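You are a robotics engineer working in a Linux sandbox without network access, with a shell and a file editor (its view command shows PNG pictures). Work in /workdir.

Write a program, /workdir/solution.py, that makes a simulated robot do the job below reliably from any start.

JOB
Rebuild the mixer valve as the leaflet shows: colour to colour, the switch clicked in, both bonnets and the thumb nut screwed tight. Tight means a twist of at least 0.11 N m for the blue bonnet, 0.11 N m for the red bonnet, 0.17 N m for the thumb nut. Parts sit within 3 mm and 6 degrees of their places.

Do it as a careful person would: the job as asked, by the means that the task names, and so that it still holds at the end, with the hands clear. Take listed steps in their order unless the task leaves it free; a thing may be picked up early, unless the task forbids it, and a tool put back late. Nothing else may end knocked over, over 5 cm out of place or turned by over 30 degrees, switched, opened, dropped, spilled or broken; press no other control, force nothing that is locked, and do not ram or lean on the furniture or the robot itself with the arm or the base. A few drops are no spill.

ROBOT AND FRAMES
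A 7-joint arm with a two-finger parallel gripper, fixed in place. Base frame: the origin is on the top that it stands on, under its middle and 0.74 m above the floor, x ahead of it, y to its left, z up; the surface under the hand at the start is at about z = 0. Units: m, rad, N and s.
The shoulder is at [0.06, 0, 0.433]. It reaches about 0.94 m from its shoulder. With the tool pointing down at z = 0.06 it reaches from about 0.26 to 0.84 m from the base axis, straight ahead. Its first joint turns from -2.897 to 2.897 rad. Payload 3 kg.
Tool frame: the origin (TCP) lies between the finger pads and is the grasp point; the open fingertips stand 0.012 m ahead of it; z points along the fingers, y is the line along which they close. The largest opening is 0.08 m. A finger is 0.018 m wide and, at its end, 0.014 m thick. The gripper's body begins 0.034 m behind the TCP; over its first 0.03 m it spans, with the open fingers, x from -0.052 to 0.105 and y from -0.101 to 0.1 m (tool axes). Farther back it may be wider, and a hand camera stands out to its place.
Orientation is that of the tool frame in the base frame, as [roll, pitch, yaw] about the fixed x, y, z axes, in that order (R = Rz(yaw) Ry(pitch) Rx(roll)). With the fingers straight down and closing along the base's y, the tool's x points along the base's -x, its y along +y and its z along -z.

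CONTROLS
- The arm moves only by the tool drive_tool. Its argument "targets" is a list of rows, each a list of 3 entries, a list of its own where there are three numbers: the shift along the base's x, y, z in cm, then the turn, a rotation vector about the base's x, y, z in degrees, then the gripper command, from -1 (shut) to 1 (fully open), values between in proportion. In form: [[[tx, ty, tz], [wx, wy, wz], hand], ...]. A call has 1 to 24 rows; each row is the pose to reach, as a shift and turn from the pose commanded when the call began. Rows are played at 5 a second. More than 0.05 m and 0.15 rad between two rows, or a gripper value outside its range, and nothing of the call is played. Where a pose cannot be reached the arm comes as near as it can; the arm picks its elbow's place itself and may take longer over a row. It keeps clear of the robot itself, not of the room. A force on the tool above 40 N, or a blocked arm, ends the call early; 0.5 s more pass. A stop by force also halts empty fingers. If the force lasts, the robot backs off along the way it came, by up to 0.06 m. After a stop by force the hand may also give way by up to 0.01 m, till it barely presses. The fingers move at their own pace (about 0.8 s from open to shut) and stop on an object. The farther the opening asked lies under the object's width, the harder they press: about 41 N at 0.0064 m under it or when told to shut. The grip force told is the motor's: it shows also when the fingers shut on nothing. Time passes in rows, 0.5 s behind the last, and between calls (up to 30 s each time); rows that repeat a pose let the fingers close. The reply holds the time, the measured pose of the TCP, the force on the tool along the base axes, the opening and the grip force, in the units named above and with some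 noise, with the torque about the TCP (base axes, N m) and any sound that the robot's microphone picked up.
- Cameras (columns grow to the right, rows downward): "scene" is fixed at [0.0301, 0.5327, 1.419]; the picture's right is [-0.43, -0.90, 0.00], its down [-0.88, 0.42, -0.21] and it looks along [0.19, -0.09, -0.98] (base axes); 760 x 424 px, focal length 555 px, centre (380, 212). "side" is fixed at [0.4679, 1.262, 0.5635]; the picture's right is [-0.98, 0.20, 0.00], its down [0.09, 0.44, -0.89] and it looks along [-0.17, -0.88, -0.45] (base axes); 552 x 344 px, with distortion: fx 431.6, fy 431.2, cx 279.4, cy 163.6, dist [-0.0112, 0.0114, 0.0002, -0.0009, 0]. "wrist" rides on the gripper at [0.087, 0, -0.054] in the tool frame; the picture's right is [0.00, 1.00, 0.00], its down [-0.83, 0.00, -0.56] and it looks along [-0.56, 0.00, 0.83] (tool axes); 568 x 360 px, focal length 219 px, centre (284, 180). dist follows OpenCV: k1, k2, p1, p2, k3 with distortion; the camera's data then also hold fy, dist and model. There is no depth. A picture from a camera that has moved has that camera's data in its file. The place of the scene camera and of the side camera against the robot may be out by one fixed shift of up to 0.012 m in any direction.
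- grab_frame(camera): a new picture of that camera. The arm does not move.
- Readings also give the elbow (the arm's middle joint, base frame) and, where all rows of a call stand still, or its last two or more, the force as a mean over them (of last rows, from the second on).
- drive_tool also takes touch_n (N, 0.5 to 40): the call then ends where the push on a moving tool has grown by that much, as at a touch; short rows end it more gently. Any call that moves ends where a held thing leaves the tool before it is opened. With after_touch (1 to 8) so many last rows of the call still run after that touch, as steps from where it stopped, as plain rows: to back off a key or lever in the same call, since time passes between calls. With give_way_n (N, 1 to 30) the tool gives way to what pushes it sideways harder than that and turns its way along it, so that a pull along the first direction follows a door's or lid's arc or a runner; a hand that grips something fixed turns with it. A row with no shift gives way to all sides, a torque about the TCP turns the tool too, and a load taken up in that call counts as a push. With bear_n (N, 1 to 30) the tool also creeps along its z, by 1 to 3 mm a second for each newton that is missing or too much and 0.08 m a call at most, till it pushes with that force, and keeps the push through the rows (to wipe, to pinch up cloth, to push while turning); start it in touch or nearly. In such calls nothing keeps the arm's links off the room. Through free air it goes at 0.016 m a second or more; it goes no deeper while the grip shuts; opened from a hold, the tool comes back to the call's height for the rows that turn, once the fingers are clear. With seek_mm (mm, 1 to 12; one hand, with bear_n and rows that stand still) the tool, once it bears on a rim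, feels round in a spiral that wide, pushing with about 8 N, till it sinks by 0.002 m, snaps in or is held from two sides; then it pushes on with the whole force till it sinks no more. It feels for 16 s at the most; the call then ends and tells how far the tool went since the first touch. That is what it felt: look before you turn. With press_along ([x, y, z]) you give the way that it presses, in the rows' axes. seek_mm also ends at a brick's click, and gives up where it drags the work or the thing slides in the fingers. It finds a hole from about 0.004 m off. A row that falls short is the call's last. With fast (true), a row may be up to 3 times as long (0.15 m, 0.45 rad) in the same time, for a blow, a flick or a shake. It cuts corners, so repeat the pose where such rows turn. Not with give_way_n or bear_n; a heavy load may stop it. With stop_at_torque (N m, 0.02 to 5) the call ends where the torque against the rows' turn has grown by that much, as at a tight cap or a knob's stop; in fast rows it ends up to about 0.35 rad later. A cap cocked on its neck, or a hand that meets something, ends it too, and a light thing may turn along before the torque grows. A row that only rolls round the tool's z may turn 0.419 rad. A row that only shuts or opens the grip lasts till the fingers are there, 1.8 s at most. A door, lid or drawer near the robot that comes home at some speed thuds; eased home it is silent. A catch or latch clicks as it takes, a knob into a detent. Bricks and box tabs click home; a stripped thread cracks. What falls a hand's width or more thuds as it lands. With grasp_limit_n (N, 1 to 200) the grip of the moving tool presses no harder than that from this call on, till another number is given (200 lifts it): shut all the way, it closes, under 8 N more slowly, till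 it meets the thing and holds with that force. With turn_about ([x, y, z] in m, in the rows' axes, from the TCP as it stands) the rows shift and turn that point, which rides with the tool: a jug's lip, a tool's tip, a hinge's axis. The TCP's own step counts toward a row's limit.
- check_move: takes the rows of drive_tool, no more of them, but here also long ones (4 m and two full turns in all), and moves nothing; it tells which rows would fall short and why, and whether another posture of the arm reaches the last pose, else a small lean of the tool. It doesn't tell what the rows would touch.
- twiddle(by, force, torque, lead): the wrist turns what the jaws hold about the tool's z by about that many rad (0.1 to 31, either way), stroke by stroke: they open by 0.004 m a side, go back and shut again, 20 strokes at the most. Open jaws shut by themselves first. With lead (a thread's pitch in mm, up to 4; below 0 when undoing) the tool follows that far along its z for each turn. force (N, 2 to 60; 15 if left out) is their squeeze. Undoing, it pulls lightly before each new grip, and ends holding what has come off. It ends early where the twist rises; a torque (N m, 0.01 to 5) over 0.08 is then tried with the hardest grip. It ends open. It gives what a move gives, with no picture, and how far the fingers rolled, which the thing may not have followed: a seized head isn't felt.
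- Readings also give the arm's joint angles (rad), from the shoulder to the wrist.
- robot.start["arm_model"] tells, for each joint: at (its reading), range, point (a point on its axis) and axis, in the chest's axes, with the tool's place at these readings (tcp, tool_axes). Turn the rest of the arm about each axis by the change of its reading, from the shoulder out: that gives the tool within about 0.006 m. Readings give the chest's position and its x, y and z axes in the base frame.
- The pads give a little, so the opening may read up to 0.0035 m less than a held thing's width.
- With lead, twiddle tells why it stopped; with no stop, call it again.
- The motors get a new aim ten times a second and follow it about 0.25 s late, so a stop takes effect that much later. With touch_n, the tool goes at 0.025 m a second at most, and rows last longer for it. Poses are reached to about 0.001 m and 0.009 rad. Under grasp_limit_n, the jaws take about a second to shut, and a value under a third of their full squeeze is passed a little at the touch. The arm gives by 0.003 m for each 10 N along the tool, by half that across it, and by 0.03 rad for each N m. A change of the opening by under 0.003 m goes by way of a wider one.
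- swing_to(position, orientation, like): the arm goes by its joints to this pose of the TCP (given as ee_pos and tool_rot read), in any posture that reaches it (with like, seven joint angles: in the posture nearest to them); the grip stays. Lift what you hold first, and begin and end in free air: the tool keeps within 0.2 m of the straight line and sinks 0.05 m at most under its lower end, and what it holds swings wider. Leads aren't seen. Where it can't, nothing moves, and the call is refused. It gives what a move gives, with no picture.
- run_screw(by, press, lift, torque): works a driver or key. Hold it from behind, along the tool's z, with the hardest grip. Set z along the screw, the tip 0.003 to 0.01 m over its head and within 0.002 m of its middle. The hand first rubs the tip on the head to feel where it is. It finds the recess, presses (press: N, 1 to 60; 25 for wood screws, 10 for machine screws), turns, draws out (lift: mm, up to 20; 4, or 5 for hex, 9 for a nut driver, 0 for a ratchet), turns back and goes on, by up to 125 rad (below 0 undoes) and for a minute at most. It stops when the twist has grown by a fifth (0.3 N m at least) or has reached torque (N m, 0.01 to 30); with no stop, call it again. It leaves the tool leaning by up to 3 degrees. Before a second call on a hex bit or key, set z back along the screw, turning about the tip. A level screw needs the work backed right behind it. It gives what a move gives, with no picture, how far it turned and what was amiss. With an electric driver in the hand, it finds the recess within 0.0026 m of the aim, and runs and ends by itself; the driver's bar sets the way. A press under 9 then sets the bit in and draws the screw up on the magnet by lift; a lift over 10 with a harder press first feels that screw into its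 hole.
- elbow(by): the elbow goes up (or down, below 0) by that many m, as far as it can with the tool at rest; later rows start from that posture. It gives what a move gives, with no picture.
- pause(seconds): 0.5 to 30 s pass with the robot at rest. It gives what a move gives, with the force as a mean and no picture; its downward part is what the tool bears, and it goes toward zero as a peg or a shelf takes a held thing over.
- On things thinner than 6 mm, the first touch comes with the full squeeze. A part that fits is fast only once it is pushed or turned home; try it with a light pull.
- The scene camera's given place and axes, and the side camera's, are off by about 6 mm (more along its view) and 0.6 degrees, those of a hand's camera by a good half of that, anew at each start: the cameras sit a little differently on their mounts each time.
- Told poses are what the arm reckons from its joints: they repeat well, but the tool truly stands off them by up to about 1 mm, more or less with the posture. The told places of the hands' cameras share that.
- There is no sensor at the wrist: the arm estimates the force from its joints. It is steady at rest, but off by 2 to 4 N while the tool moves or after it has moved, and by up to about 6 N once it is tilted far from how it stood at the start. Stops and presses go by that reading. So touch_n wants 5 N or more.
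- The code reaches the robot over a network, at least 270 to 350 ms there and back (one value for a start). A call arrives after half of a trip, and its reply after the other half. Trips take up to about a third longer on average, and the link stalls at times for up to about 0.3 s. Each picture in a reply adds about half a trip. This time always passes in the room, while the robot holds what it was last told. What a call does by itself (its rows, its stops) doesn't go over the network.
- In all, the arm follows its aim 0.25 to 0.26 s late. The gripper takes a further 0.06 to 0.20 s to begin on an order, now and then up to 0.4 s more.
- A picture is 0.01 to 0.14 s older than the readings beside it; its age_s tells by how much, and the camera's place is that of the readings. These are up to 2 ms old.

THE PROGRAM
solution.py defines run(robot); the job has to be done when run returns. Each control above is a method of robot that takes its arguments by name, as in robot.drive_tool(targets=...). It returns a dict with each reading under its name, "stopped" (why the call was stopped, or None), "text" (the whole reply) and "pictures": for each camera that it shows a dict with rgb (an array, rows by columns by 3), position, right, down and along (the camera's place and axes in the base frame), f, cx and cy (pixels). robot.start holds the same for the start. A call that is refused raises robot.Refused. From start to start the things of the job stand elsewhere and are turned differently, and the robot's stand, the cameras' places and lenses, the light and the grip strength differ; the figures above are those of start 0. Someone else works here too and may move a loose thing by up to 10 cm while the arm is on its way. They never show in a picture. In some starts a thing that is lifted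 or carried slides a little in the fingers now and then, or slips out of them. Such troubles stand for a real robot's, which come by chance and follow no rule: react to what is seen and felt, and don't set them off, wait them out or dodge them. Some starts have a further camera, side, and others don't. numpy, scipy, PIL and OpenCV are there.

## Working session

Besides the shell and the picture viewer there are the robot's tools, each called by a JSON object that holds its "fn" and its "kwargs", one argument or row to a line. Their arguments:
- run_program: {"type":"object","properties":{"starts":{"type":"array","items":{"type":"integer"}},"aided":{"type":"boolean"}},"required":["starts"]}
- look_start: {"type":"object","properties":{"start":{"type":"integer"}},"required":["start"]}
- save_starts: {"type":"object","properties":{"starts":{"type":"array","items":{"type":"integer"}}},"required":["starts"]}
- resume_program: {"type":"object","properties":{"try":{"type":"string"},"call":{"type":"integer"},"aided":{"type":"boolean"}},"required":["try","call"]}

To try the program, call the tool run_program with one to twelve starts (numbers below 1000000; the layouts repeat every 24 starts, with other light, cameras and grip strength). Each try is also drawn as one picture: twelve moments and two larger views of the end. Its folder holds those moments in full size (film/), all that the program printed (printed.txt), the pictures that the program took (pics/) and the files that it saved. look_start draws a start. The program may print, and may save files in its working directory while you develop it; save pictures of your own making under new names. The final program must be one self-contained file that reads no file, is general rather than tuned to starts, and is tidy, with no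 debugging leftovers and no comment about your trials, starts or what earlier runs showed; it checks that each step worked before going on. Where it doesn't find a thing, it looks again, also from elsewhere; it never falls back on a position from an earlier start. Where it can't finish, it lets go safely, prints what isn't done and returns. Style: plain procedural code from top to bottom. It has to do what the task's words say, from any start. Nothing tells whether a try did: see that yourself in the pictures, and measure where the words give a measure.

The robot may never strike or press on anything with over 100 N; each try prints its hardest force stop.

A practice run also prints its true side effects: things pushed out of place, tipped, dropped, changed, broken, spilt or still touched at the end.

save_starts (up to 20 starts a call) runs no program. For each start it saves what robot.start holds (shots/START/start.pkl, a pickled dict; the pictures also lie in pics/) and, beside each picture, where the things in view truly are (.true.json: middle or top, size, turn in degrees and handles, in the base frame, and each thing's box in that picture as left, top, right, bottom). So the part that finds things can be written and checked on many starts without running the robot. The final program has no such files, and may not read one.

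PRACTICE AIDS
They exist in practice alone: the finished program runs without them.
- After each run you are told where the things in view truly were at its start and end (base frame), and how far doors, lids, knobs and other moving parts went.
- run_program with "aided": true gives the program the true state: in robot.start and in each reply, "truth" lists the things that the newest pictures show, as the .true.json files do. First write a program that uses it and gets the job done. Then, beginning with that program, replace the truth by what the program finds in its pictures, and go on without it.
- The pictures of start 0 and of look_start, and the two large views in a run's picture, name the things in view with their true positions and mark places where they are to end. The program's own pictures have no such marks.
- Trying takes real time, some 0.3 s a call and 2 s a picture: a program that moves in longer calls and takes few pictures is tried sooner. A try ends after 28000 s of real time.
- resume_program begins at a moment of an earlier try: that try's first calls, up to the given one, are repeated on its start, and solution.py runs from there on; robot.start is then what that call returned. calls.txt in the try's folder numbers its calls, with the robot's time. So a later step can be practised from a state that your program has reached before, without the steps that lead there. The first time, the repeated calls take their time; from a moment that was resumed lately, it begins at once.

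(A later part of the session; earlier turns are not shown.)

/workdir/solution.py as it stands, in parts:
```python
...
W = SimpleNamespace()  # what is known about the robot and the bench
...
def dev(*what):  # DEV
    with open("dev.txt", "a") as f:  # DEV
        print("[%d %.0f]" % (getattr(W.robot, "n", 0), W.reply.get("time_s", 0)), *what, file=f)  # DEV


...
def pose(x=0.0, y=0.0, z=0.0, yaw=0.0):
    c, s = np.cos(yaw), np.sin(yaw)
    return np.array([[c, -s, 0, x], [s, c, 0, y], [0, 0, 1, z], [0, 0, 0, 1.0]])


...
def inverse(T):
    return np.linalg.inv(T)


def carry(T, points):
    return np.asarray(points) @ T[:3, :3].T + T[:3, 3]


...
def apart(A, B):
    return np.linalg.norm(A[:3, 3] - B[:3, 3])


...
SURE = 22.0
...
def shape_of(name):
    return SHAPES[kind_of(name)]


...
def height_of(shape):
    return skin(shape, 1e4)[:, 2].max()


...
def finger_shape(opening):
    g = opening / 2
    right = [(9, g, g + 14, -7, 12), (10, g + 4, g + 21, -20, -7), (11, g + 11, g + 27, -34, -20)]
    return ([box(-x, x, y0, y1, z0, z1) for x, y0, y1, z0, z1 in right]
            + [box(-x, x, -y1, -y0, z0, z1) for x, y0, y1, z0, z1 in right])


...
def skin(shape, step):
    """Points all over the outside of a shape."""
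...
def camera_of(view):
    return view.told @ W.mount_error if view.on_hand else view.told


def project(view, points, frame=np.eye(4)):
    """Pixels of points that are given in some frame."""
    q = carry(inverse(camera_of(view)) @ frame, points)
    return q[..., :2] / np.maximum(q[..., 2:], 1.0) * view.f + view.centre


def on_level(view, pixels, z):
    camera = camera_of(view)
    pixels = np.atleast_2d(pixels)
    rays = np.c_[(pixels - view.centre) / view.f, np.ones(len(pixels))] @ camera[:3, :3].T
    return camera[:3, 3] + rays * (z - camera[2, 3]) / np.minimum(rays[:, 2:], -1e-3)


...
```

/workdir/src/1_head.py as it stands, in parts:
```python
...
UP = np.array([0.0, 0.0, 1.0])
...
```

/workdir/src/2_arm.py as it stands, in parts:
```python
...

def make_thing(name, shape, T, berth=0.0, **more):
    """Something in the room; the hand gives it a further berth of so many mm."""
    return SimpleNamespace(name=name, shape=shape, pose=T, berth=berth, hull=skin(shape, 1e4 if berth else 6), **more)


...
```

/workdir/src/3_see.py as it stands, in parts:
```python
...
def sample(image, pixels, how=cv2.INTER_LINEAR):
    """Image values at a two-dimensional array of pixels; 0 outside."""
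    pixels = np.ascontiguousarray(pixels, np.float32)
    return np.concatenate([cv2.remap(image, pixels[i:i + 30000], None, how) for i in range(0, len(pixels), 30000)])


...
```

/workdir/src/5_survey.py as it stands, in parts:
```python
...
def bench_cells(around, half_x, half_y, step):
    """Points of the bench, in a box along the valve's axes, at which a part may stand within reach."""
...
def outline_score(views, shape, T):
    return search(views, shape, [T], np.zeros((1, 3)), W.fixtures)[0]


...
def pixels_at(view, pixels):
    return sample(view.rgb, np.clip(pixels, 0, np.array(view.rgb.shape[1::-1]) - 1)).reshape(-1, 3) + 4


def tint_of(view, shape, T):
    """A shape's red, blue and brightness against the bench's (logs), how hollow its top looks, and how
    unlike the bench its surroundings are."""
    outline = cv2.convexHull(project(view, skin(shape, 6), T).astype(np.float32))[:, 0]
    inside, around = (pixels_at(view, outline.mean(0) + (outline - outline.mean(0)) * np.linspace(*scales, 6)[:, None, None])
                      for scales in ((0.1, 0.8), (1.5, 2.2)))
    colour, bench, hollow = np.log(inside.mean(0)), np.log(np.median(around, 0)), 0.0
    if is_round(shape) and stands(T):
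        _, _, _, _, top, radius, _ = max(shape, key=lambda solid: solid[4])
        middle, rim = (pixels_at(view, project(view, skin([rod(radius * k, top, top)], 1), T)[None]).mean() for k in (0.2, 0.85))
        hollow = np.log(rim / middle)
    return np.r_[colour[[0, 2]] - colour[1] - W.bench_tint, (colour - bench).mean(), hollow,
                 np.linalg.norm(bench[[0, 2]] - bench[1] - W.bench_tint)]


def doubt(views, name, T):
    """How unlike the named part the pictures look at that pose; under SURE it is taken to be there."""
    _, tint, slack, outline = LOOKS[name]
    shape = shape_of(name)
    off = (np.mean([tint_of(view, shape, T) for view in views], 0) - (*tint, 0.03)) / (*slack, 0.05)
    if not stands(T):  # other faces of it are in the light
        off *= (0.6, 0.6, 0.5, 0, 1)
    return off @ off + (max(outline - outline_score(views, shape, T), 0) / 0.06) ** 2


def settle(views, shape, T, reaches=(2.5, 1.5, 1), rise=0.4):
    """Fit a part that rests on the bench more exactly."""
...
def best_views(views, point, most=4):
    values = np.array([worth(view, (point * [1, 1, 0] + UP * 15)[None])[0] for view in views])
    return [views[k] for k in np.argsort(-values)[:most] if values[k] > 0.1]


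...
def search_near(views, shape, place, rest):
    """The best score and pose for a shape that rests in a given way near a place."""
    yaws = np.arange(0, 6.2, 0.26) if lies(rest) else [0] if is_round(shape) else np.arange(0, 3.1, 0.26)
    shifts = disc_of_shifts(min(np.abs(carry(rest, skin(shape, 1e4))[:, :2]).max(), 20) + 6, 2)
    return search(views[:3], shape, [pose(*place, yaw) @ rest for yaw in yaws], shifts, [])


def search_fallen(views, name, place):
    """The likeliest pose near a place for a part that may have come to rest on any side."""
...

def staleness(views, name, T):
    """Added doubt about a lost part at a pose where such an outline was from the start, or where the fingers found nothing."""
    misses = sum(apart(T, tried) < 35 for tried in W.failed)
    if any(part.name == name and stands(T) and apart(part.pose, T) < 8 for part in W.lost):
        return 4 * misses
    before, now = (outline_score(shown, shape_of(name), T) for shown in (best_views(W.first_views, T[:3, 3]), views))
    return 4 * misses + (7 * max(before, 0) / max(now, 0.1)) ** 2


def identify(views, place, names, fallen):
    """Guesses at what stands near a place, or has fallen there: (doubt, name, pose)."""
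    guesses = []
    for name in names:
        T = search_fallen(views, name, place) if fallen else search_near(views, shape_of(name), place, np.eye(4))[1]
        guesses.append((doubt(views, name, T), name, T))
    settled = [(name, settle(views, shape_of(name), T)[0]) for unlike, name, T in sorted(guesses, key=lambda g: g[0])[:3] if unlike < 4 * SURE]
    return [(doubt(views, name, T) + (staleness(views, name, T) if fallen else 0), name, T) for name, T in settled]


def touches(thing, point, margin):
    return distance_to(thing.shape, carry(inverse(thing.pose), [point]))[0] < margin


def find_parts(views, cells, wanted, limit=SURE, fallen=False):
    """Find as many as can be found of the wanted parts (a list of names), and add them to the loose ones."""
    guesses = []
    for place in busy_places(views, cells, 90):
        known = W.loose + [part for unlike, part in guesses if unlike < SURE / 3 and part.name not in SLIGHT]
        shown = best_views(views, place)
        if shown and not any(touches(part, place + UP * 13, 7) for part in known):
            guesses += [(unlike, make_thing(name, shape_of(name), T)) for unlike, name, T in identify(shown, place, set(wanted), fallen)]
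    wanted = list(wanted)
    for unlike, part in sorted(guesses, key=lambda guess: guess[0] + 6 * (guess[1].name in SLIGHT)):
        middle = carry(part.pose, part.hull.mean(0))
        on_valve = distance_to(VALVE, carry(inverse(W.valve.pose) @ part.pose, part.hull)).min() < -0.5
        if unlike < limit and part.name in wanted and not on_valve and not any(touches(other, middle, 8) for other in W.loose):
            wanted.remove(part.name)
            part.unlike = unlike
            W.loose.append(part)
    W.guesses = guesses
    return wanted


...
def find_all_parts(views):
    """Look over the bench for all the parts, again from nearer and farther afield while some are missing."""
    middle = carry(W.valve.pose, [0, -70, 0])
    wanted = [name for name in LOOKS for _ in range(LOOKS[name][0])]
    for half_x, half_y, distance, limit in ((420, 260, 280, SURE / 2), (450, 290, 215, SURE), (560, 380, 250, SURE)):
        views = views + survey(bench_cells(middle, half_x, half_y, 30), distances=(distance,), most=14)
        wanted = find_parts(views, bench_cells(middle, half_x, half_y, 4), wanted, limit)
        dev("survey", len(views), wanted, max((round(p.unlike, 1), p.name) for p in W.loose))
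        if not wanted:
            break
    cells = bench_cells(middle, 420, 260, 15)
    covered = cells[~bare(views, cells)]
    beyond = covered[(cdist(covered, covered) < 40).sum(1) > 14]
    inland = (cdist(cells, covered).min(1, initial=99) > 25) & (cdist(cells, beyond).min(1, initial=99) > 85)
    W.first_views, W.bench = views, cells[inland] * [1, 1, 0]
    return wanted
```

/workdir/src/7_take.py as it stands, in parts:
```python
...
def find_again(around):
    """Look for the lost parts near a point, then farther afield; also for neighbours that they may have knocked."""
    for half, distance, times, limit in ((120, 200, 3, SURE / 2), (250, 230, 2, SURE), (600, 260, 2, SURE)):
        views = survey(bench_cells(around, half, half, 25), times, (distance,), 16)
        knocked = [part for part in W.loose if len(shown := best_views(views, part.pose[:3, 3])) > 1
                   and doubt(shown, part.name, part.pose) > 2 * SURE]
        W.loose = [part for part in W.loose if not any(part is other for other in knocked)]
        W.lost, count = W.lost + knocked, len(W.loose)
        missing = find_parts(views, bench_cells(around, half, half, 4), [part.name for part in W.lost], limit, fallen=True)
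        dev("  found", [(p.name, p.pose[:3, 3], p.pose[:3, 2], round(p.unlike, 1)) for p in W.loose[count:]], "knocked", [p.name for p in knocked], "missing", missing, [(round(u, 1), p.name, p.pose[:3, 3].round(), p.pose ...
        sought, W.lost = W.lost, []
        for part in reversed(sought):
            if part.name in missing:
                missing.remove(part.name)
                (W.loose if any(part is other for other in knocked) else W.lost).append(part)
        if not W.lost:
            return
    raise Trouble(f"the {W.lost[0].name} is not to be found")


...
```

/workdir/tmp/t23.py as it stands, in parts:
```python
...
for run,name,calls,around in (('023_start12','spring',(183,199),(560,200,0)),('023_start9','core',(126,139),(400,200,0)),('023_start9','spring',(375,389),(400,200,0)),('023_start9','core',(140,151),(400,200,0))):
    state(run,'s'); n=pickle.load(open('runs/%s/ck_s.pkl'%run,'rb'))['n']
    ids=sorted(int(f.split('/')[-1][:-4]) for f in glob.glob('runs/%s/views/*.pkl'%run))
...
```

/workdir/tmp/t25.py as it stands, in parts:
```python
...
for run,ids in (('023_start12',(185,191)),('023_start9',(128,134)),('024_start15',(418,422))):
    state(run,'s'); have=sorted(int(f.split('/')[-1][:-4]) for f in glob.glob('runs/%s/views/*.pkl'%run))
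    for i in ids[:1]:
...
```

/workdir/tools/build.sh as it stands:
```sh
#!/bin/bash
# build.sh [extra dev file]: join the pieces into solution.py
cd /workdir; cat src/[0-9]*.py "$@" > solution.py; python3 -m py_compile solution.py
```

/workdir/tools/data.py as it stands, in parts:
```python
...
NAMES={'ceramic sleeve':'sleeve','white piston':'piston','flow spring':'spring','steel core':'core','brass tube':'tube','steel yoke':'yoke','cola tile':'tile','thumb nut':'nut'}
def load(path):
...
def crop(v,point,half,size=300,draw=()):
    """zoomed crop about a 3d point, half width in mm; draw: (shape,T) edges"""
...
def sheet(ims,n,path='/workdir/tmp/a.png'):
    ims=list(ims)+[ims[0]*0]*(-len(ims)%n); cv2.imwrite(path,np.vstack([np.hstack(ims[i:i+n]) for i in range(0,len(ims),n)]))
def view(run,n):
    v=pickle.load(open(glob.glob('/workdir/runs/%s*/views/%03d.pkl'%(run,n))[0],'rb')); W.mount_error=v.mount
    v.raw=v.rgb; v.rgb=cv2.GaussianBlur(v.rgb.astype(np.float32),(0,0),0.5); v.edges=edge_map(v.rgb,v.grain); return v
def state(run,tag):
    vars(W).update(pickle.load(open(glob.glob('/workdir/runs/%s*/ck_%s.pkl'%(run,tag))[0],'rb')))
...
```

View /workdir/tmp/a.png

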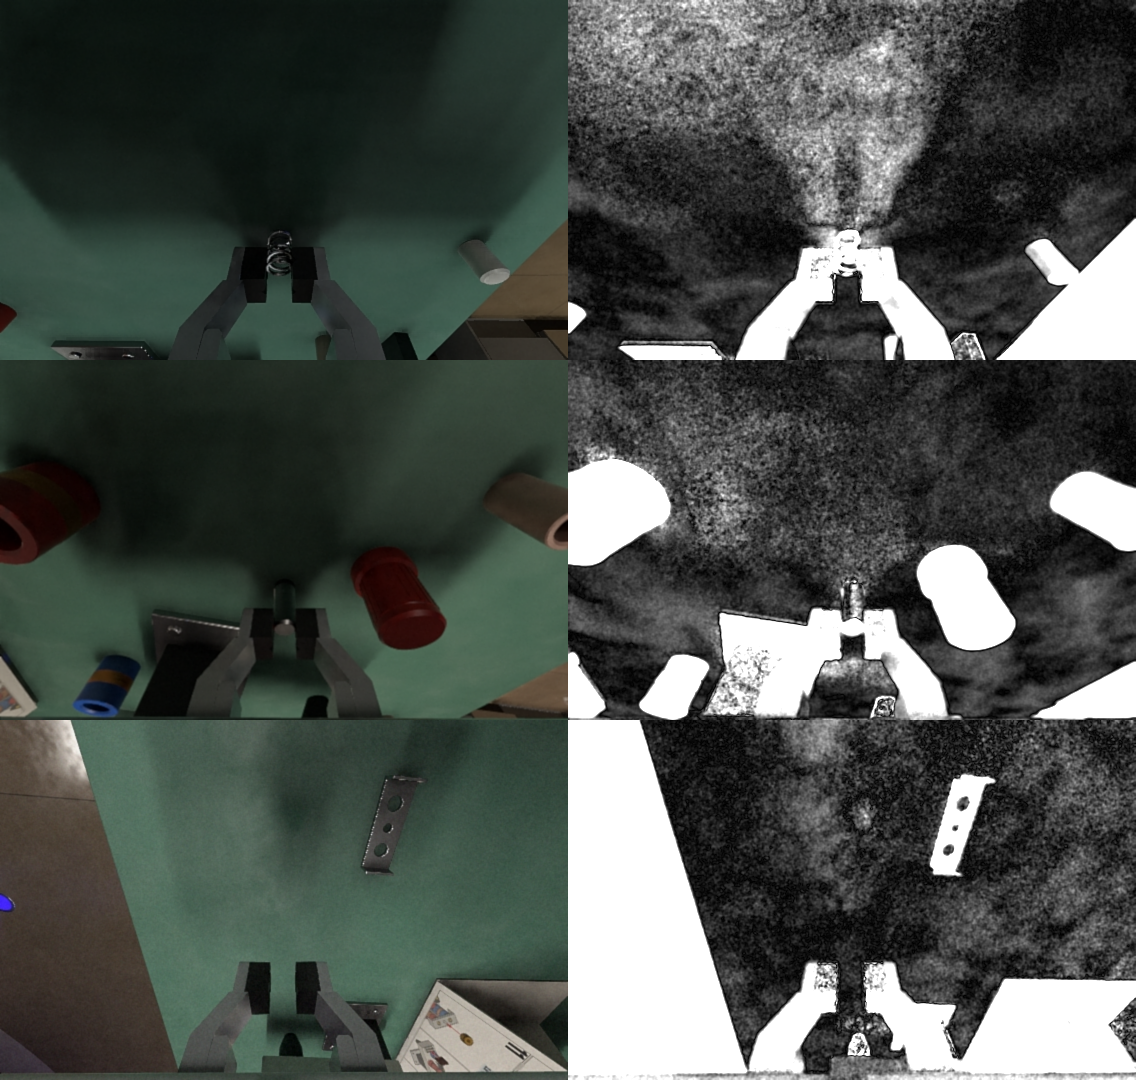

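```bash
cd /workdir; cat dev/c1.py; grep -c found runs/023_*/dev.txt; python3 - <<'E'
import sys; sys.path.insert(0,'/workdir/tools')
from data import *
state('023_start9','s'); v=view('023_start9',128); t=v.truth; print(type(t), (t['things'] if isinstance(t,dict) else t)[:2])
E
grep -h "found\|TOPPLE\|==" runs/023_start9/dev.txt | sed -E 's/array\(//g; s/ +/ /g' | cut -c1-150
```

```text
def run(robot):
    """drop test: topple parts on purpose, then stand them up"""
    import sys,traceback,os; sys.path.insert(0,'/workdir/tools')
    from devlib import Rec,checkpoint,resume,truth_of,show_truth
    robot=Rec(robot); more=resume(W,robot)
    n=int(os.getcwd().split('start')[-1]) if 'start' in os.getcwd() else int(abs(robot.start['ee_pos'][0])*1e4)
    groups=[['switch','core','red bonnet','spring'],['tile','piston','tube','nut'],['yoke','sleeve','blue coil','switch']]
    try:
        if more is None:
            begin(robot); views=measure_valve(find_valve()); dev('missing',find_all_parts(views),n,os.getcwd()); checkpoint(W,'s',step=-1)
        rng=np.random.default_rng(n)
        for name in groups[n%3]:
            dev('== DROP',name)
            persist(fetch,name); part=W.held; plan,T=plan_putting_down(None)
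            goal=shifted(plan.pose,UP*40); carry_to(goal,postures([goal],plan.joints)[0][0])
            move(W.aim@motion([0,0,0,0,0.8,0]) if is_round(part.shape) or rng.random()<0.3 else W.aim@motion([0,0,0,rng.choice([-0.6,0.6]),0.2,0]))
            part=let_go(12); W.lost.append(part); move(shifted(W.tool,UP*40)); checkpoint(W,'d'+name.replace(' ',''),step=-1)
            def stand():
                for _ in range(6):
                    fallen=[p for p in W.loose if not stands(p.pose)]
                    dev('  truth',[(t['name'],np.array(t['centre'])*1000,t['tilt']) for t in truth_of(W.robot) if name in t['name'] or t['tilt']>10])
                    if not fallen: return
                    restage(fallen[0])
            try: persist(stand)
            except Trouble as t: dev('GAVE UP',t); W.lost=[]; W.loose=[p for p in W.loose if stands(p.pose)]; back_off()
        dev('END'); print('done')
    except Exception:
        dev(traceback.format_exc()); print(traceback.format_exc()[-300:]); checkpoint(W,'x',step=-2)
runs/023_start10/dev.txt:6
runs/023_start11/dev.txt:7
runs/023_start12/dev.txt:11
runs/023_start7/dev.txt:8
runs/023_start8/dev.txt:28
runs/023_start9/dev.txt:21
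[32 51] == DROP switch
[70 149] found [('switch', [338.3 , 255.73, 5.42]), [-0.56, -0.83, 0. ]), 2.6)] knocked [] missing [] [(2.6, 'switch', [338., 256., 5.]), [-0.56, -0.8
[93 197] found [('switch', [349.87, 301.63, 6.01]), [ 0.2 , -0.98, 0. ]), 3.0)] knocked [] missing [] [(3.0, 'switch', [350., 302., 6.]), [ 0.2 , -0.9
[117 249] found [('switch', [351.35, 274.64, 0.06]), [0., 0., 1.]), 0.1)] knocked [] missing [] [(0.1, 'switch', [351., 275., 0.]), [0., 0., 1.])), (0
[117 249] == DROP core
[139 295] found [] knocked [] missing ['core'] [(11.9, 'core', [363., 281., 6.]), [-0.8 , -0.61, 0. ])), (26.8, 'core', [325., 142., 6.]), [-0.89, -0.
[151 316] found [] knocked [] missing ['core'] [(22.6, 'core', [477., 75., 6.]), [1., 0., 0.])), (22.8, 'core', [443., 39., 6.]), [0.03, 1. , 0. ])), 
[181 372] found [('core', [476.09, -12.51, 29.92]), [ 0., 0., -1.]), 9.5)] knocked [] missing [] [(9.5, 'core', [476., -13., 30.]), [ 0., 0., -1.])), 
[204 427] found [] knocked [] missing ['core'] [(20.8, 'core', [530., 61., 5.]), [1. , 0.06, 0. ])), (31.2, 'core', [471., 1., 6.]), [-1. , -0.02, 0. 
[219 458] found [('core', [ 600.67, -134.76, 6.35]), [ 1. , -0.09, 0. ]), 15.4)] knocked [] missing [] [(15.4, 'core', [ 601., -135., 6.]), [ 1. , -0.
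[297 607] == DROP red bonnet
[320 651] found [] knocked [] missing ['red bonnet'] [(76.7, 'red bonnet', [484., 124., 17.]), [-0.01, 1. , -0.08]))]
[334 677] found [] knocked [] missing ['red bonnet'] [(64.6, 'red bonnet', [177., 43., 16.]), [ 0.86, -0.51, -0.08])), (66.5, 'red bonnet', [479., 150
[363 734] found [] knocked [] missing ['red bonnet'] [(22.2, 'red bonnet', [364., -42., 40.]), [ 0., -0., -1.])), (43.3, 'red bonnet', [878., 320., 17
[363 734] TROUBLE the red bonnet is not to be found
[363 734] GAVE UP the red bonnet is not to be found
[366 749] == DROP spring
[389 796] found [('spring', [434.31, 283.61, 5.66]), [-0.8, -0.6, 0. ]), 1.5)] knocked [] missing [] [(1.5, 'spring', [434., 284., 6.]), [-0.8, -0.6, 
[413 844] found [('spring', [435.26, 275.75, 6.11]), [-1. , 0.1, 0. ]), 0.3)] knocked [] missing [] [(0.3, 'spring', [435., 276., 6.]), [-1. , 0.1, 0.
[434 887] found [('spring', [474.23, 262.86, 5.33]), [ 0.13, -0.99, 0. ]), 0.9)] knocked [] missing [] [(0.9, 'spring', [474., 263., 5.]), [ 0.13, -0.
[458 935] found [('spring', [481.54, 278.56, 5.66]), [-0.99, -0.12, 0. ]), 0.2)] knocked [] missing [] [(0.2, 'spring', [482., 279., 6.]), [-0.99, -0.
[481 976] found [('spring', [462.21, 278.46, 5.52]), [ 0.97, -0.26, 0. ]), 1.3)] knocked [] missing [] [(1.3, 'spring', [462., 278., 6.]), [ 0.97, -0.
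[505 1024] found [('spring', [480.28, 277.75, 5.33]), [-0.99, -0.14, 0. ]), 0.6)] knocked [] missing [] [(0.6, 'spring', [480., 278., 5.]), [-0.99, -0
[528 1069] found [('spring', [480.01, 272.04, 5.68]), [-0.81, 0.58, 0. ]), 2.3)] knocked [] missing [] [(2.3, 'spring', [480., 272., 6.]), [-0.81, 0.5
[552 1114] found [('spring', [469.07, 277.17, 0.4 ]), [0., 0., 1.]), 0.3)] knocked [] missing [] [(0.3, 'spring', [469., 277., 0.]), [0., 0., 1.])), (Traceback (most recent call last):
  File "<stdin>", line 3, in <module>
  File "/workdir/tools/data.py", line 34, in view
    v=pickle.load(open(glob.glob('/workdir/runs/%s*/views/%03d.pkl'%(run,n))[0],'rb')); W.mount_error=v.mount
                       ~~~~~~~~~~~~~~~~~~~~~~~~~~~~~~~~~~~~~~~~~~~~~~~~~~~~~^^^
IndexError: list index out of range
```

```bash
cd /workdir; python3 - <<'E'
import sys; sys.path.insert(0,'/workdir/tools')
from data import *
state('023_start9','s'); v=view('023_start9',139); t=v.truth; print(type(t), (t['things'] if isinstance(t,dict) else t)[:2])
E
sed -n '/DROP spring/,$p' runs/023_start9/dev.txt | grep -v "carr\|  !\|found" | sed -E 's/array\(//g; s/ +/ /g' | cut -c1-170 | head -34
```

```text
<class 'list'> [{'name': 'ceramic sleeve', 'centre': [0.572, 0.237, 0.015], 'size': [0.019, 0.019, 0.03], 'yaw': -163.0, 'tilt': 0, 'foot_top_z': [0.0, 0.03]}, {'name': 'white piston', 'centre': [0.735, 0.111, 0.009], 'size': [0.012, 0.012, 0.018], 'yaw': -155.0, 'tilt': 0, 'foot_top_z': [0.0, 0.018]}]
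[366 749] == DROP spring
[369 754] there spring [ 0.93 -1.57 0. ] match 0.77 doubt 3.0
[372 758] between [-0.18 0.16 0.25] z 0.19 match 0.68
[373 760] shut 10.9 29.1 [ 0.1 -0.4 -0.3]
[374 760] in hand [-0.43 0.22 0.01] match 0.71 foot [-0.62 0.22 22.24] axis [-0.38 -0. ]
[389 796] truth [('flow spring', [426., 278., 6.]), 90), ('steel core', [ 526., 787., -734.]), 90), ('red bonnet', [ 612., 799., -725.]), 94)]
[389 796] restage spring [(5.9, 8.4, [ 0.65, 0.57, -0. , 2.44, -0. , 0.13, -3.14]), [ 0., 0., -1.]), [-0.8, -0.6, 0. ]))]
[392 804] there spring [-0.07 -0.63 -0. ] match 0.62 doubt 0.6
[395 809] between [0.32 0.29 0.35] z 5.64 match 0.58
[396 811] shut 10.5 29.2 [-0.7 -1.6 3.5]
[397 811] in hand [-0.33 0.38 -0.01] match 0.57 foot [8.84 0.38 9.64] axis [-100. -0.]
[400 821] down False [ 0.47 0.29 -0.27] [-1.1 -1.7 4.3]
[413 844] truth [('flow spring', [425., 277., 6.]), 90), ('steel core', [ 526., 787., -734.]), 90), ('red bonnet', [ 612., 799., -725.]), 94)]
[413 844] restage spring [(5.0, 1.6, [ 1.43, 0.8 , -0.37, 2.56, 0.66, -0.42, 0.66]), [ 0.51, -0.05, -0.86]), [0., 0., 1.]))]
[416 854] there spring [-1.32 -0.48 -0. ] match 0.69 doubt 0.2
[419 860] between [-0.05 0.03 1.13] z 6.07 match 0.49
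[420 861] shut 0.0 22.7 [ 1. -0.2 0.2]
[421 863] TROUBLE the spring was not between the fingers
[434 887] truth [('flow spring', [863., 126., 9.]), 0), ('flow spring', [475., 255., 6.]), 90), ('steel core', [ 526., 787., -734.]), 90), ('red bonnet', [ 612., 799., -7
[434 887] restage spring [(5.5, 8.0, [ 0.82, 0.62, -0.19, 2.33, 0.51, 0.23, 1.62]), [ 0., 0., -1.]), [ 0.13, -0.99, 0. ]))]
[437 894] there spring [-0.47 0.04 -0. ] match 0.61 doubt 1.5
[440 899] between [0.68 0.14 0. ] z 5.33 match 0.54
[441 901] shut 10.9 29.5 [ 1.1 -0.8 0. ]
[442 901] in hand [-0.85 0.44 -0.02] match 0.53 foot [8.83 0.44 8.19] axis [-100. -0.]
[446 915] down False [ 0.63 0.22 -0.76] [-0.8 -1.7 2.1]
[458 935] truth [('flow spring', [472., 278., 6.]), 90), ('steel core', [ 526., 787., -734.]), 90), ('red bonnet', [ 612., 799., -725.]), 94)]
[458 935] restage spring [(5.9, 8.4, [ 0.59, 0.61, -0. , 2.32, -0. , 0.21, 0.47]), [ 0., 0., -1.]), [-0.99, -0.12, 0. ]))]
[461 944] there spring [ 0.11 -0. -0. ] match 0.62 doubt 0.3
[464 949] between [-0.06 0.26 0.61] z 5.64 match 0.61
[465 951] shut 10.9 28.6 [ 0.4 0.9 -1.2]
[466 951] in hand [0.2 0.17 0.01] match 0.56 foot [-8.89 0.17 8.78] axis [100. 0.]
[469 960] down False [-0.13 0.23 -0.39] [-0.4 -1.1 2.1]
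[481 976] truth [('flow spring', [470., 277., 6.]), 90), ('steel core', [ 526., 787., -734.]), 90), ('red bonnet', [ 612., 799., -725.]), 94)]
[481 976] restage spring [(5.7, 8.4, [ 0.59, 0.61, -0. , 2.33, -0. , 0.2 , -0.72]), [ 0., 0., -1.]), [ 0.97, -0.26, 0. ]))]
```

```bash
cd /workdir; python3 - <<'E'
import re
p='src/5_survey.py'; s=open(p).read()
old=s[s.index('def staleness('):s.index('def identify(')]
new='''def blank_out(views, things):
    """Take the fingers and known things out of the pictures' edges, so that no other part is seen in them."""
    for view in views:
        known = np.zeros(view.rgb.shape[:2], np.uint8)
        for shape, T in [(thing.shape, thing.pose) for thing in things] + [(finger_shape(view.width), view.tool)] * view.on_hand:
            for solid in shape:
                points = carry(T, skin([solid], 10))
                points = points[carry(inverse(camera_of(view)), points)[:, 2] > 20]
                if len(points):
                    cv2.fillConvexPoly(known, cv2.convexHull(project(view, points).round().astype(np.int32)), 1)
        view.edges = view.edges * (1 - cv2.dilate(known, np.ones((5, 5), np.uint8)))[..., None]


def staleness(views, name, T):
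    """Added doubt about a lost part at a pose where such an outline was from the start, or where the fingers found nothing."""
    before, now = (outline_score(shown, shape_of(name), T) for shown in (best_views(W.first_views, T[:3, 3]), views))
    return 4 * sum(apart(T, tried) < 35 for tried in W.failed) + (7 * max(before, 0) / max(now, 0.1)) ** 2


'''
s=s.replace(old,new)
s=s.replace('''    W.first_views, W.bench = views,''','''    blank_out(views, W.loose)
    W.first_views, W.bench = views,''')
open(p,'w').write(s)
p='src/7_take.py'; s=open(p).read()
s=s.replace('''        missing = find_parts(views, bench_cells''','''        blank_out(views, [W.valve] + W.fitted + W.loose)
        missing = find_parts(views, bench_cells''')
open(p,'w').write(s)
E
tools/build.sh
cat > tmp/t26.py <<'E'
import sys,re; sys.path.insert(0,'/workdir/tools')
from data import *
import solution
solution.dev=lambda *a:None
out=[]
for run in sys.argv[2:]:
    state(run,'s'); start=list(W.loose); n0=pickle.load(open('runs/%s/ck_s.pkl'%run,'rb'))['n']
    ids=sorted(int(f.split('/')[-1][:-4]) for f in glob.glob('runs/%s/views/*.pkl'%run))
    W.first_views=[view(run,i) for i in ids if i<=n0]; blank_out(W.first_views,start)
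    prev=0; known=list(start); seen={}
    for l in open('runs/%s/dev.txt'%run):
        m=re.match(r'\[(\d+) ',l)
        if not m: continue
        n=int(m.group(1))
        if 'DROP' in l: name=l.split('DROP ')[1].strip(); count=0
        if ' found ' in l and count<3:
            count+=1
            vs=[view(run,i) for i in ids if prev+1<i<=n]
            truth={(t['name'],tuple(t['centre'])):t for v in vs for t in (v.truth or [])}.values()
            things=[(NAMES.get(t['name'],t['name']).replace('micro ',''),np.array(t['centre'])*1000,t) for t in truth]
            W.loose=[p for p in start if p.name!=name and p.name!='switch' and (p.name=='nut' or any(a==p.name and np.linalg.norm((c-p.pose[:3,3])[:2])<5 for a,c,t in things))]
            W.loose+=[p for p in start if p.name==name and any(a==p.name and np.linalg.norm((c-p.pose[:3,3])[:2])<5 for a,c,t in things)]
            if name!='switch': W.loose+=[seen.get('switch') or [p for p in start if p.name=='switch'][0]]
            W.loose+=[p for k,p in seen.items() if k not in(name,'switch')]
            W.lost=[]; W.failed=[]; W.fitted=[]
            blank_out(vs,[W.valve]+W.loose)
            around=np.mean([on_level(v,v.centre-[0,30],0)[0] for v in vs],0); half=120 if len(vs)<10 else 250
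            k=len(W.loose); t=time.time(); find_parts(vs,bench_cells(around,half,half,4),[name],SURE,True)
            if len(W.loose)>k: seen[name]=W.loose[-1]
            tr=[c for a,c,t in things if a==name and c[2]>0]
            g=sorted(W.guesses,key=lambda g:g[0]); mid=lambda p:carry(p.pose,[0,0,height_of(p.shape)/2])
            true=[(u,p) for u,p in g if any(np.linalg.norm((mid(p)-c)[:2])<10 for c in tr)] if name not in('switch','nut') else g[:1]
            false=[(u,p) for u,p in g if not true or np.linalg.norm(mid(p)-mid(true[0][1]))>20]
            f=lambda L:[(round(float(u),1),mid(p).round().tolist(),round(float(outline_score(best_views(vs,mid(p)),p.shape,p.pose)),2)) for u,p in L[:1]]
            print(run[4:],n,name,len(vs),'true',f(true),'false',f(false),'%.0fs'%(time.time()-t),flush=True)
            if false and false[0][0]<SURE*1.3:
                p=false[0][1]; out+=[crop(v,mid(p),40,200,[(p.shape,p.pose)]) for v in (best_views(vs,mid(p))*3)[:3]]
        prev=n
if out: sheet(out,6,sys.argv[1])
E
(python3 tmp/t26.py tmp/a.png 023_start7 023_start8 023_start12 > tmp/o1.txt 2>&1 &  python3 tmp/t26.py tmp/b.png 023_start9 023_start10 023_start11 > tmp/o2.txt 2>&1; wait); cat tmp/o1.txt tmp/o2.txt
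```

```text
start7 53 tile 6 true [(3.4, [392.0, 167.0, 15.0], 0.64)] false [(57.5, [524.0, 228.0, 5.0], 0.12)] 10s
start7 76 piston 5 true [(0.4, [432.0, 295.0, 6.0], 0.56)] false [(74.7, [511.0, 377.0, 6.0], 0.12)] 4s
start7 99 piston 5 true [(0.5, [416.0, 312.0, 6.0], 0.52)] false [(55.4, [530.0, 206.0, 6.0], 0.13)] 3s
start7 125 piston 5 true [(0.4, [417.0, 327.0, 8.0], 0.57)] false [(47.2, [546.0, 209.0, 5.0], 0.2)] 3s
start7 151 tube 6 true [(3.3, [263.0, 255.0, 9.0], 0.51)] false [] 2s
start7 174 tube 5 true [(5.0, [280.0, 297.0, 9.0], 0.48)] false [(90.3, [365.0, 386.0, 8.0], 0.1)] 5s
start7 198 tube 5 true [(1.5, [280.0, 296.0, 18.0], 0.67)] false [] 6s
start7 221 nut 5 true [(1.0, [790.0, 81.0, 5.0], 0.7)] false [(53.6, [809.0, 99.0, 12.0], 0.22)] 7s
start8 55 yoke 5 true [(0.2, [684.0, -21.0, 8.0], 0.6)] false [(24.4, [636.0, -134.0, 8.0], 0.0)] 15s
start8 79 yoke 5 true [(0.1, [666.0, -54.0, 9.0], 0.62)] false [(34.5, [591.0, -127.0, 8.0], 0.0)] 18s
start8 103 yoke 5 true [(0.4, [706.0, 36.0, 8.0], 0.67)] false [(28.6, [648.0, -132.0, 8.0], 0.0)] 21s
start8 224 sleeve 6 true [] false [(3.3, [561.0, 226.0, 9.0], 0.66)] 5s
start8 249 sleeve 5 true [] false [(35.2, [669.0, -21.0, 8.0], 0.31)] 3s
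start8 275 sleeve 6 true [(0.4, [561.0, 228.0, 15.0], 0.68)] false [(83.0, [574.0, 247.0, 10.0], 0.15)] 5s
start8 389 blue coil 7 true [(7.2, [651.0, 178.0, 15.0], 0.61)] false [(55.5, [679.0, 106.0, 13.0], 0.28)] 5s
start8 414 blue coil 5 true [] false [(60.2, [646.0, -23.0, 16.0], 0.23)] 4s
start8 439 blue coil 6 true [(0.3, [652.0, 183.0, 16.0], 0.75)] false [] 4s
start8 590 switch 6 true [(1.4, [388.0, 184.0, 12.0], 0.66)] false [(59.0, [503.0, 105.0, 6.0], 0.06)] 9s
start8 614 switch 5 true [(29.9, [705.0, -38.0, 5.0], 0.3)] false [(35.9, [695.0, -87.0, 5.0], 0.26)] 9s
start8 639 switch 6 true [(22.6, [681.0, 61.0, 7.0], 0.34)] false [(58.4, [685.0, 11.0, 12.0], 0.16)] 8s
start12 59 switch 6 true [(0.4, [435.0, 225.0, 13.0], 0.7)] false [(59.5, [496.0, 103.0, 7.0], 0.12)] 9s
start12 81 core 5 true [(4.9, [615.0, 86.0, 6.0], 0.41)] false [(54.4, [544.0, 106.0, 6.0], 0.07)] 4s
start12 107 core 6 true [(3.3, [651.0, 92.0, 15.0], 0.47)] false [(52.8, [559.0, 199.0, 15.0], 0.12)] 3s
start12 147 red bonnet 6 true [(2.1, [661.0, 160.0, 15.0], 0.59)] false [] 6s
start12 173 red bonnet 6 true [(0.6, [665.0, 173.0, 20.0], 0.71)] false [] 5s
start12 199 spring 6 true [] false [(15.1, [542.0, 263.0, 6.0], 0.19)] 4s
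start12 223 spring 6 true [] false [(16.9, [659.0, 262.0, 5.0], 0.18)] 3s
start12 242 spring 6 true [] false [(20.6, [682.0, 263.0, 6.0], 0.17)] 4s
start9 70 switch 5 true [(2.5, [332.0, 246.0, 6.0], 0.63)] false [(69.2, [231.0, 316.0, 13.0], 0.14)] 8s
start9 93 switch 5 true [(4.1, [352.0, 290.0, 6.0], 0.7)] false [(59.6, [474.0, 313.0, 10.0], 0.24)] 10s
start9 117 switch 5 true [(0.5, [351.0, 275.0, 12.0], 0.61)] false [(68.6, [267.0, 324.0, 11.0], 0.18)] 10s
start9 139 core 5 true [] false [(59.0, [466.0, 149.0, 6.0], 0.07)] 4s
start9 151 core 6 true [] false [(56.1, [354.0, 126.0, 6.0], 0.09)] 6s
start9 181 core 14 true [] false [(24.5, [320.0, 327.0, 15.0], 0.25)] 19s
start9 320 red bonnet 5 true [] false [] 5s
start9 334 red bonnet 7 true [] false [(98.9, [494.0, 153.0, 15.0], 0.15)] 5s
start9 363 red bonnet 14 true [] false [] 21s
start9 389 spring 5 true [(1.4, [427.0, 278.0, 6.0], 0.26)] false [(16.1, [564.0, 240.0, 6.0], 0.1)] 4s
start9 413 spring 5 true [(0.4, [426.0, 277.0, 6.0], 0.28)] false [(16.3, [508.0, 154.0, 6.0], 0.09)] 4s
start9 434 spring 5 true [(1.0, [475.0, 254.0, 5.0], 0.3)] false [(14.2, [331.0, 311.0, 6.0], 0.21)] 4s
start10 67 tile 5 true [(2.1, [349.0, 217.0, 14.0], 0.56)] false [(18.0, [502.0, 102.0, 5.0], 0.12)] 15s
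start10 91 piston 6 true [(1.1, [627.0, 192.0, 6.0], 0.48)] false [(67.0, [702.0, 264.0, 6.0], 0.07)] 3s
start10 117 piston 6 true [(2.5, [635.0, 199.0, 8.0], 0.66)] false [(59.3, [514.0, 263.0, 6.0], 0.11)] 4s
start10 140 tube 5 true [] false [(86.8, [716.0, -37.0, 8.0], 0.08)] 3s
start10 154 tube 7 true [(38.5, [534.0, 47.0, 7.0], 0.26)] false [] 3s
start10 269 nut 6 true [(1.4, [788.0, 58.0, 5.0], 0.63)] false [(67.1, [652.0, 17.0, 13.0], 0.2)] 4s
start11 57 yoke 6 true [(0.5, [540.0, -359.0, 8.0], 0.59)] false [(2.8, [507.0, -445.0, 9.0], 0.0)] 15s
start11 94 yoke 6 true [(0.4, [565.0, -309.0, 9.0], 0.66)] false [(6.5, [456.0, -391.0, 9.0], 0.0)] 20s
start11 117 sleeve 5 true [(2.7, [605.0, -70.0, 10.0], 0.63)] false [(77.4, [700.0, -87.0, 10.0], 0.17)] 3s
start11 142 sleeve 5 true [(0.3, [604.0, -68.0, 15.0], 0.73)] false [(48.6, [579.0, 40.0, 10.0], 0.26)] 4s
start11 178 blue coil 5 true [(5.9, [565.0, -17.0, 15.0], 0.63)] false [(130.2, [440.0, -89.0, 15.0], 0.14)] 4s
start11 203 blue coil 5 true [(0.7, [548.0, -20.0, 16.0], 0.74)] false [(147.5, [461.0, -109.0, 15.0], 0.2)] 4s
start11 241 switch 6 true [(0.3, [444.0, 53.0, 11.0], 0.73)] false [(60.9, [457.0, 136.0, 11.0], 0.09)] 12s
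```

View /workdir/tmp/b.png

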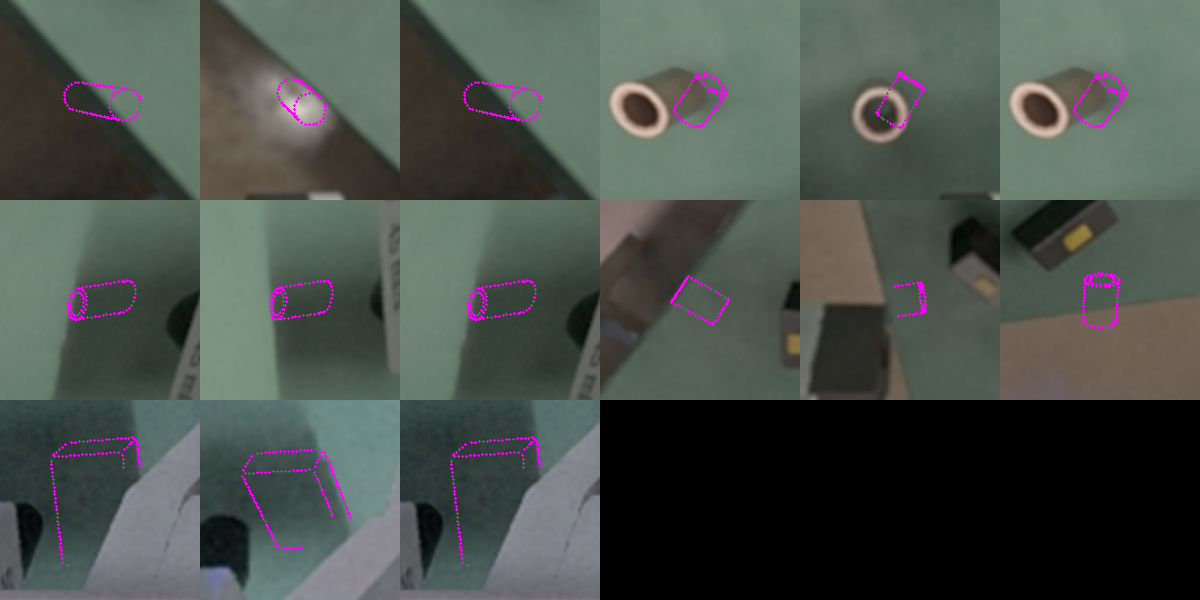

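```bash
cd /workdir; python3 - <<'E'
p='src/5_survey.py'; s=open(p).read()
s=s.replace('''        view.edges = view.edges * (1 - cv2.dilate(known, np.ones((5, 5), np.uint8)))[..., None]
''','''        view.unknown = 1 - cv2.dilate(known, np.ones((5, 5), np.uint8)).astype(np.float32)
        view.edges = view.edges * view.unknown[..., None]
''')
old=s[s.index('def staleness('):s.index('def touches(')]
new='''def clutter(view, shape, T):
    """The share of a shape's surroundings that a picture shows as neither the bench nor a known thing."""
    ring = rings_round(view, shape, T, 1.3, 2.0)
    logs = np.log(pixels_at(view, ring))
    return np.mean((np.linalg.norm(logs[:, [0, 2]] - logs[:, 1:2] - W.bench_tint, axis=1) > 0.25) * sample(view.unknown, ring).ravel())


def suspicion(views, name, T):
    """Added doubt about a lost part amid clutter, where such an outline was from the start, or where the fingers found nothing."""
    shape = shape_of(name)
    before, now = (outline_score(shown, shape, T) for shown in (best_views(W.first_views, T[:3, 3]), views))
    return (4 * sum(apart(T, tried) < 35 for tried in W.failed) + (7 * max(before, 0) / max(now, 0.1)) ** 2
            + (np.mean([clutter(view, shape, T) for view in views]) / 0.08) ** 2)


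def identify(views, place, names, fallen):
    """Guesses at what stands near a place, or has fallen there: (doubt, part)."""
    near, rough, guesses = best_views(views, place), [], []
    for name in names if near else ():
        T = search_fallen(near, name, place) if fallen else search_near(near, shape_of(name), place, np.eye(4))[1]
        rough.append((doubt(near, name, T), name, T))
    for unlike, name, T in sorted(rough, key=lambda guess: guess[0])[:3]:
        if unlike < 4 * SURE:
            part = make_thing(name, shape_of(name), settle(near, shape_of(name), T)[0])
            if shown := best_views(views, middle_of(part)):
                guesses.append((doubt(shown, name, part.pose) + (suspicion(shown, name, part.pose) if fallen else 0), part))
    return guesses


'''
s=s.replace(old,new)
s=s.replace('''        shown = best_views(views, place)
        if shown and not any(touches(part, place + UP * 13, 7) for part in known):
            guesses += [(unlike, make_thing(name, shape_of(name), T)) for unlike, name, T in identify(shown, place, set(wanted), fallen)]
''','''        if not any(touches(part, place + UP * 13, 7) for part in known):
            guesses += identify(views, place, set(wanted), fallen)
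''')
s=s.replace('''        middle = carry(part.pose, part.hull.mean(0))
''','').replace("touches(other, middle, 8)","touches(other, middle_of(part), 8)")
s=s.replace('''def tint_of(view, shape, T):''','''def rings_round(view, shape, T, inner, outer):
    """Pixels on copies of a shape's outline in a picture, scaled from inner to outer."""
    corners = cv2.convexHull(project(view, skin(shape, 6), T).astype(np.float32))[:, 0]
    return corners.mean(0) + (corners - corners.mean(0)) * np.linspace(inner, outer, 6)[:, None, None]


def tint_of(view, shape, T):''')
s=s.replace('''    outline = cv2.convexHull(project(view, skin(shape, 6), T).astype(np.float32))[:, 0]
    inside, around = (pixels_at(view, outline.mean(0) + (outline - outline.mean(0)) * np.linspace(*scales, 6)[:, None, None])
                      for scales in ((0.1, 0.8), (1.5, 2.2)))
''','''    inside, around = (pixels_at(view, rings_round(view, shape, T, *scales)) for scales in ((0.1, 0.8), (1.5, 2.2)))
''')
s=s.replace("(max(outline - outline_score(views, shape, T), 0) / 0.06) ** 2","(10 * max(1 - outline_score(views, shape, T) / outline, 0)) ** 2")
open(p,'w').write(s)
p='src/2_arm.py'; s=open(p).read()
s=s.replace('''def make_thing(''','''def middle_of(thing):
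    return carry(thing.pose, thing.hull.mean(0))


def make_thing(''')
open(p,'w').write(s)
E
tools/build.sh; sed -i "s/print(run\[4:\],n,name/(not true or true[0][0]>5 or (false and false[0][0]<35)) and print(run[4:],n,name/" tmp/t26.py
(python3 tmp/t26.py tmp/a.png 023_start7 023_start8 023_start12 > tmp/o1.txt 2>&1 &  python3 tmp/t26.py tmp/b.png 023_start9 023_start10 023_start11 > tmp/o2.txt 2>&1; wait); cat tmp/o1.txt tmp/o2.txt
```

```text
start7 174 tube 5 true [(5.0, [280.0, 297.0, 9.0], 0.48)] false [(124.0, [365.0, 386.0, 8.0], 0.1)] 3s
start8 224 sleeve 6 true [] false [(3.3, [561.0, 226.0, 9.0], 0.66)] 5s
start8 249 sleeve 5 true [] false [(39.5, [638.0, -67.0, 10.0], 0.26)] 2s
start8 389 blue coil 7 true [(7.4, [651.0, 178.0, 15.0], 0.62)] false [(46.4, [679.0, 106.0, 13.0], 0.28)] 5s
start8 414 blue coil 5 true [] false [(50.1, [644.0, -27.0, 14.0], 0.25)] 3s
start8 614 switch 5 true [(30.9, [705.0, -38.0, 5.0], 0.3)] false [(36.2, [695.0, -87.0, 5.0], 0.26)] 7s
start8 639 switch 6 true [(22.9, [681.0, 61.0, 7.0], 0.34)] false [(61.3, [684.0, 11.0, 12.0], 0.16)] 6s
start12 81 core 5 true [(6.2, [615.0, 86.0, 6.0], 0.41)] false [(79.6, [544.0, 106.0, 6.0], 0.07)] 3s
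start12 199 spring 6 true [] false [(42.4, [542.0, 263.0, 6.0], 0.19)] 4s
start12 223 spring 6 true [] false [(42.6, [659.0, 262.0, 5.0], 0.18)] 3s
start12 242 spring 6 true [] false [(48.2, [682.0, 263.0, 6.0], 0.17)] 3s
start9 139 core 5 true [] false [(94.7, [508.0, 171.0, 5.0], 0.09)] 3s
start9 151 core 6 true [] false [(72.1, [496.0, 172.0, 6.0], 0.16)] 5s
start9 181 core 14 true [] false [(35.5, [147.0, 316.0, 5.0], 0.21)] 16s
start9 320 red bonnet 5 true [] false [(135.6, [281.0, 339.0, 15.0], 0.13)] 5s
start9 334 red bonnet 7 true [] false [(100.8, [494.0, 153.0, 15.0], 0.15)] 5s
start9 363 red bonnet 14 true [] false [(77.6, [105.0, 194.0, 15.0], 0.15)] 20s
start10 140 tube 5 true [] false [(89.7, [716.0, -37.0, 8.0], 0.08)] 3s
start10 154 tube 7 true [(33.8, [534.0, 47.0, 7.0], 0.26)] false [] 2s
start11 178 blue coil 5 true [(8.2, [565.0, -17.0, 15.0], 0.63)] false [(98.5, [470.0, -108.0, 15.0], 0.07)] 4s
```

```bash
cd /workdir; sed -n '/DROP switch/,$p' runs/023_start8/dev.txt | grep  "found\|truth\|TROUB\|restage" | sed -E 's/array\(//g; s/ +/ /g' | cut -c1-170 | head -8;  grep -A12 "DROP sleeve\|DROP blue" runs/023_start8/dev.txt | grep "found\|truth" | sed -E 's/array\(//g; s/ +/ /g' | cut -c1-170; grep "^\[249\|^\[414" runs/023_start8/dev.txt | sed -E 's/array\(//g; s/ +/ /g' | cut -c1-200
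```

```text
[552 1254] restage switch [(8.3, 7.4, [ 0.36, 0.52, 0.06, 2.72, -1.04, 0.76, 0.14]), [-0.16, -0.69, -0.7 ]), [0., 0., 1.]))]
[590 1349] found [('switch', [388.14, 184.17, 0.16]), [0., 0., 1.]), 1.1)] knocked [] missing [] [(1.1, 'switch', [388., 184., 0.]), [0., 0., 1.])), (1.6, 'switch', [389.
[590 1349] truth [('ceramic sleeve', [561., 227., 15.]), 180), ('blue coil', [653., 182., 16.]), 180), ('steel yoke', [704., -6., 9.]), 180)]
[590 1349] restage yoke [(6.3, 7.0, [-0.17, 1.09, 0.03, 1.27, 0.4 , 1.19, -2.52]), [-0.28, 0.43, -0.86]), [ 0.55, -0.84, -0. ]))]
[614 1403] found [('yoke', [699.77, -61.74, 16.34]), [ 0., 0., -1.]), 0.1)] knocked [] missing [] [(0.1, 'yoke', [700., -62., 16.]), [ 0., 0., -1.])), (0.5, 'yoke', [700.
[614 1403] truth [('ceramic sleeve', [561., 227., 15.]), 180), ('blue coil', [653., 182., 16.]), 180), ('steel yoke', [700., -62., 9.]), 180)]
[614 1403] restage yoke [(5.3, 4.5, [ 0.21, 1.11, -0.06, 1.34, -0.8 , 1.23, -0.69]), [-0.16, -0.75, -0.64]), [0.21, 0.98, 0. ]))]
[639 1458] found [('yoke', [686.46, 37.05, 17.37]), [-0., 0., -1.]), 0.2)] knocked [] missing [] [(0.2, 'yoke', [686., 37., 17.]), [-0., 0., -1.])), (0.4, 'yoke', [687., 
[224 524] found [('sleeve', [568.86, 212.67, 9.37]), [-0.51, 0.86, 0. ]), 3.5)] knocked [] missing [] [(3.5, 'sleeve', [569., 213., 9.]), [-0.51, 0.86, 0. ])), (69.0, 'sl
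[224 524] truth []
[389 875] found [('blue coil', [657.6 , 163.59, 15.13]), [-0.4 , 0.92, 0. ]), 7.2)] knocked [] missing [] [(7.2, 'blue coil', [658., 164., 15.]), [-0.4 , 0.92, 0. ])), (8
[389 875] truth [('ceramic sleeve', [561., 227., 15.]), 180), ('blue coil', [651., 178., 15.]), 90), ('steel yoke', [674., 84., 9.]), 180)]
[249 575] found [('yoke', [653.31, -39.55, 16.99]), [ 0., 0., -1.]), 0.2)] knocked [] missing [] [(0.2, 'yoke', [653., -40., 17.]), [ 0., 0., -1.])), (0.7, 'yoke', [653., -40., 17.]), [ 0., 0., -1.]))
[249 575] truth [('ceramic sleeve', [561., 225., 10.]), 90), ('ceramic sleeve', [355., 151., 15.]), 0), ('steel yoke', [653., -39., 9.]), 180)]
[249 575] restage sleeve [(5.9, 5.0, [ 0.76, 0.83, -0.05, 1.92, -1.08, 0.98, -0.48]), [ 0.4 , -0.66, -0.64]), [-0., -0., 1.]))]
[414 927] found [('yoke', [653.54, -7.92, 17.4 ]), [ 0., 0., -1.]), 0.1)] knocked [] missing [] [(0.1, 'yoke', [654., -8., 17.]), [ 0., 0., -1.])), (0.3, 'yoke', [654., -8., 17.]), [ 0., 0., -1.])), (
[414 927] truth [('ceramic sleeve', [561., 227., 15.]), 180), ('blue coil', [651., 178., 15.]), 90), ('steel yoke', [653., -8., 9.]), 180)]
[414 927] restage blue coil [(8.7, 7.2, [ 0.61, 0.94, -0.06, 1.67, -1.02, 1.02, -0.63]), [ 0.31, -0.71, -0.64]), [-0., -0., 1.]))]
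```

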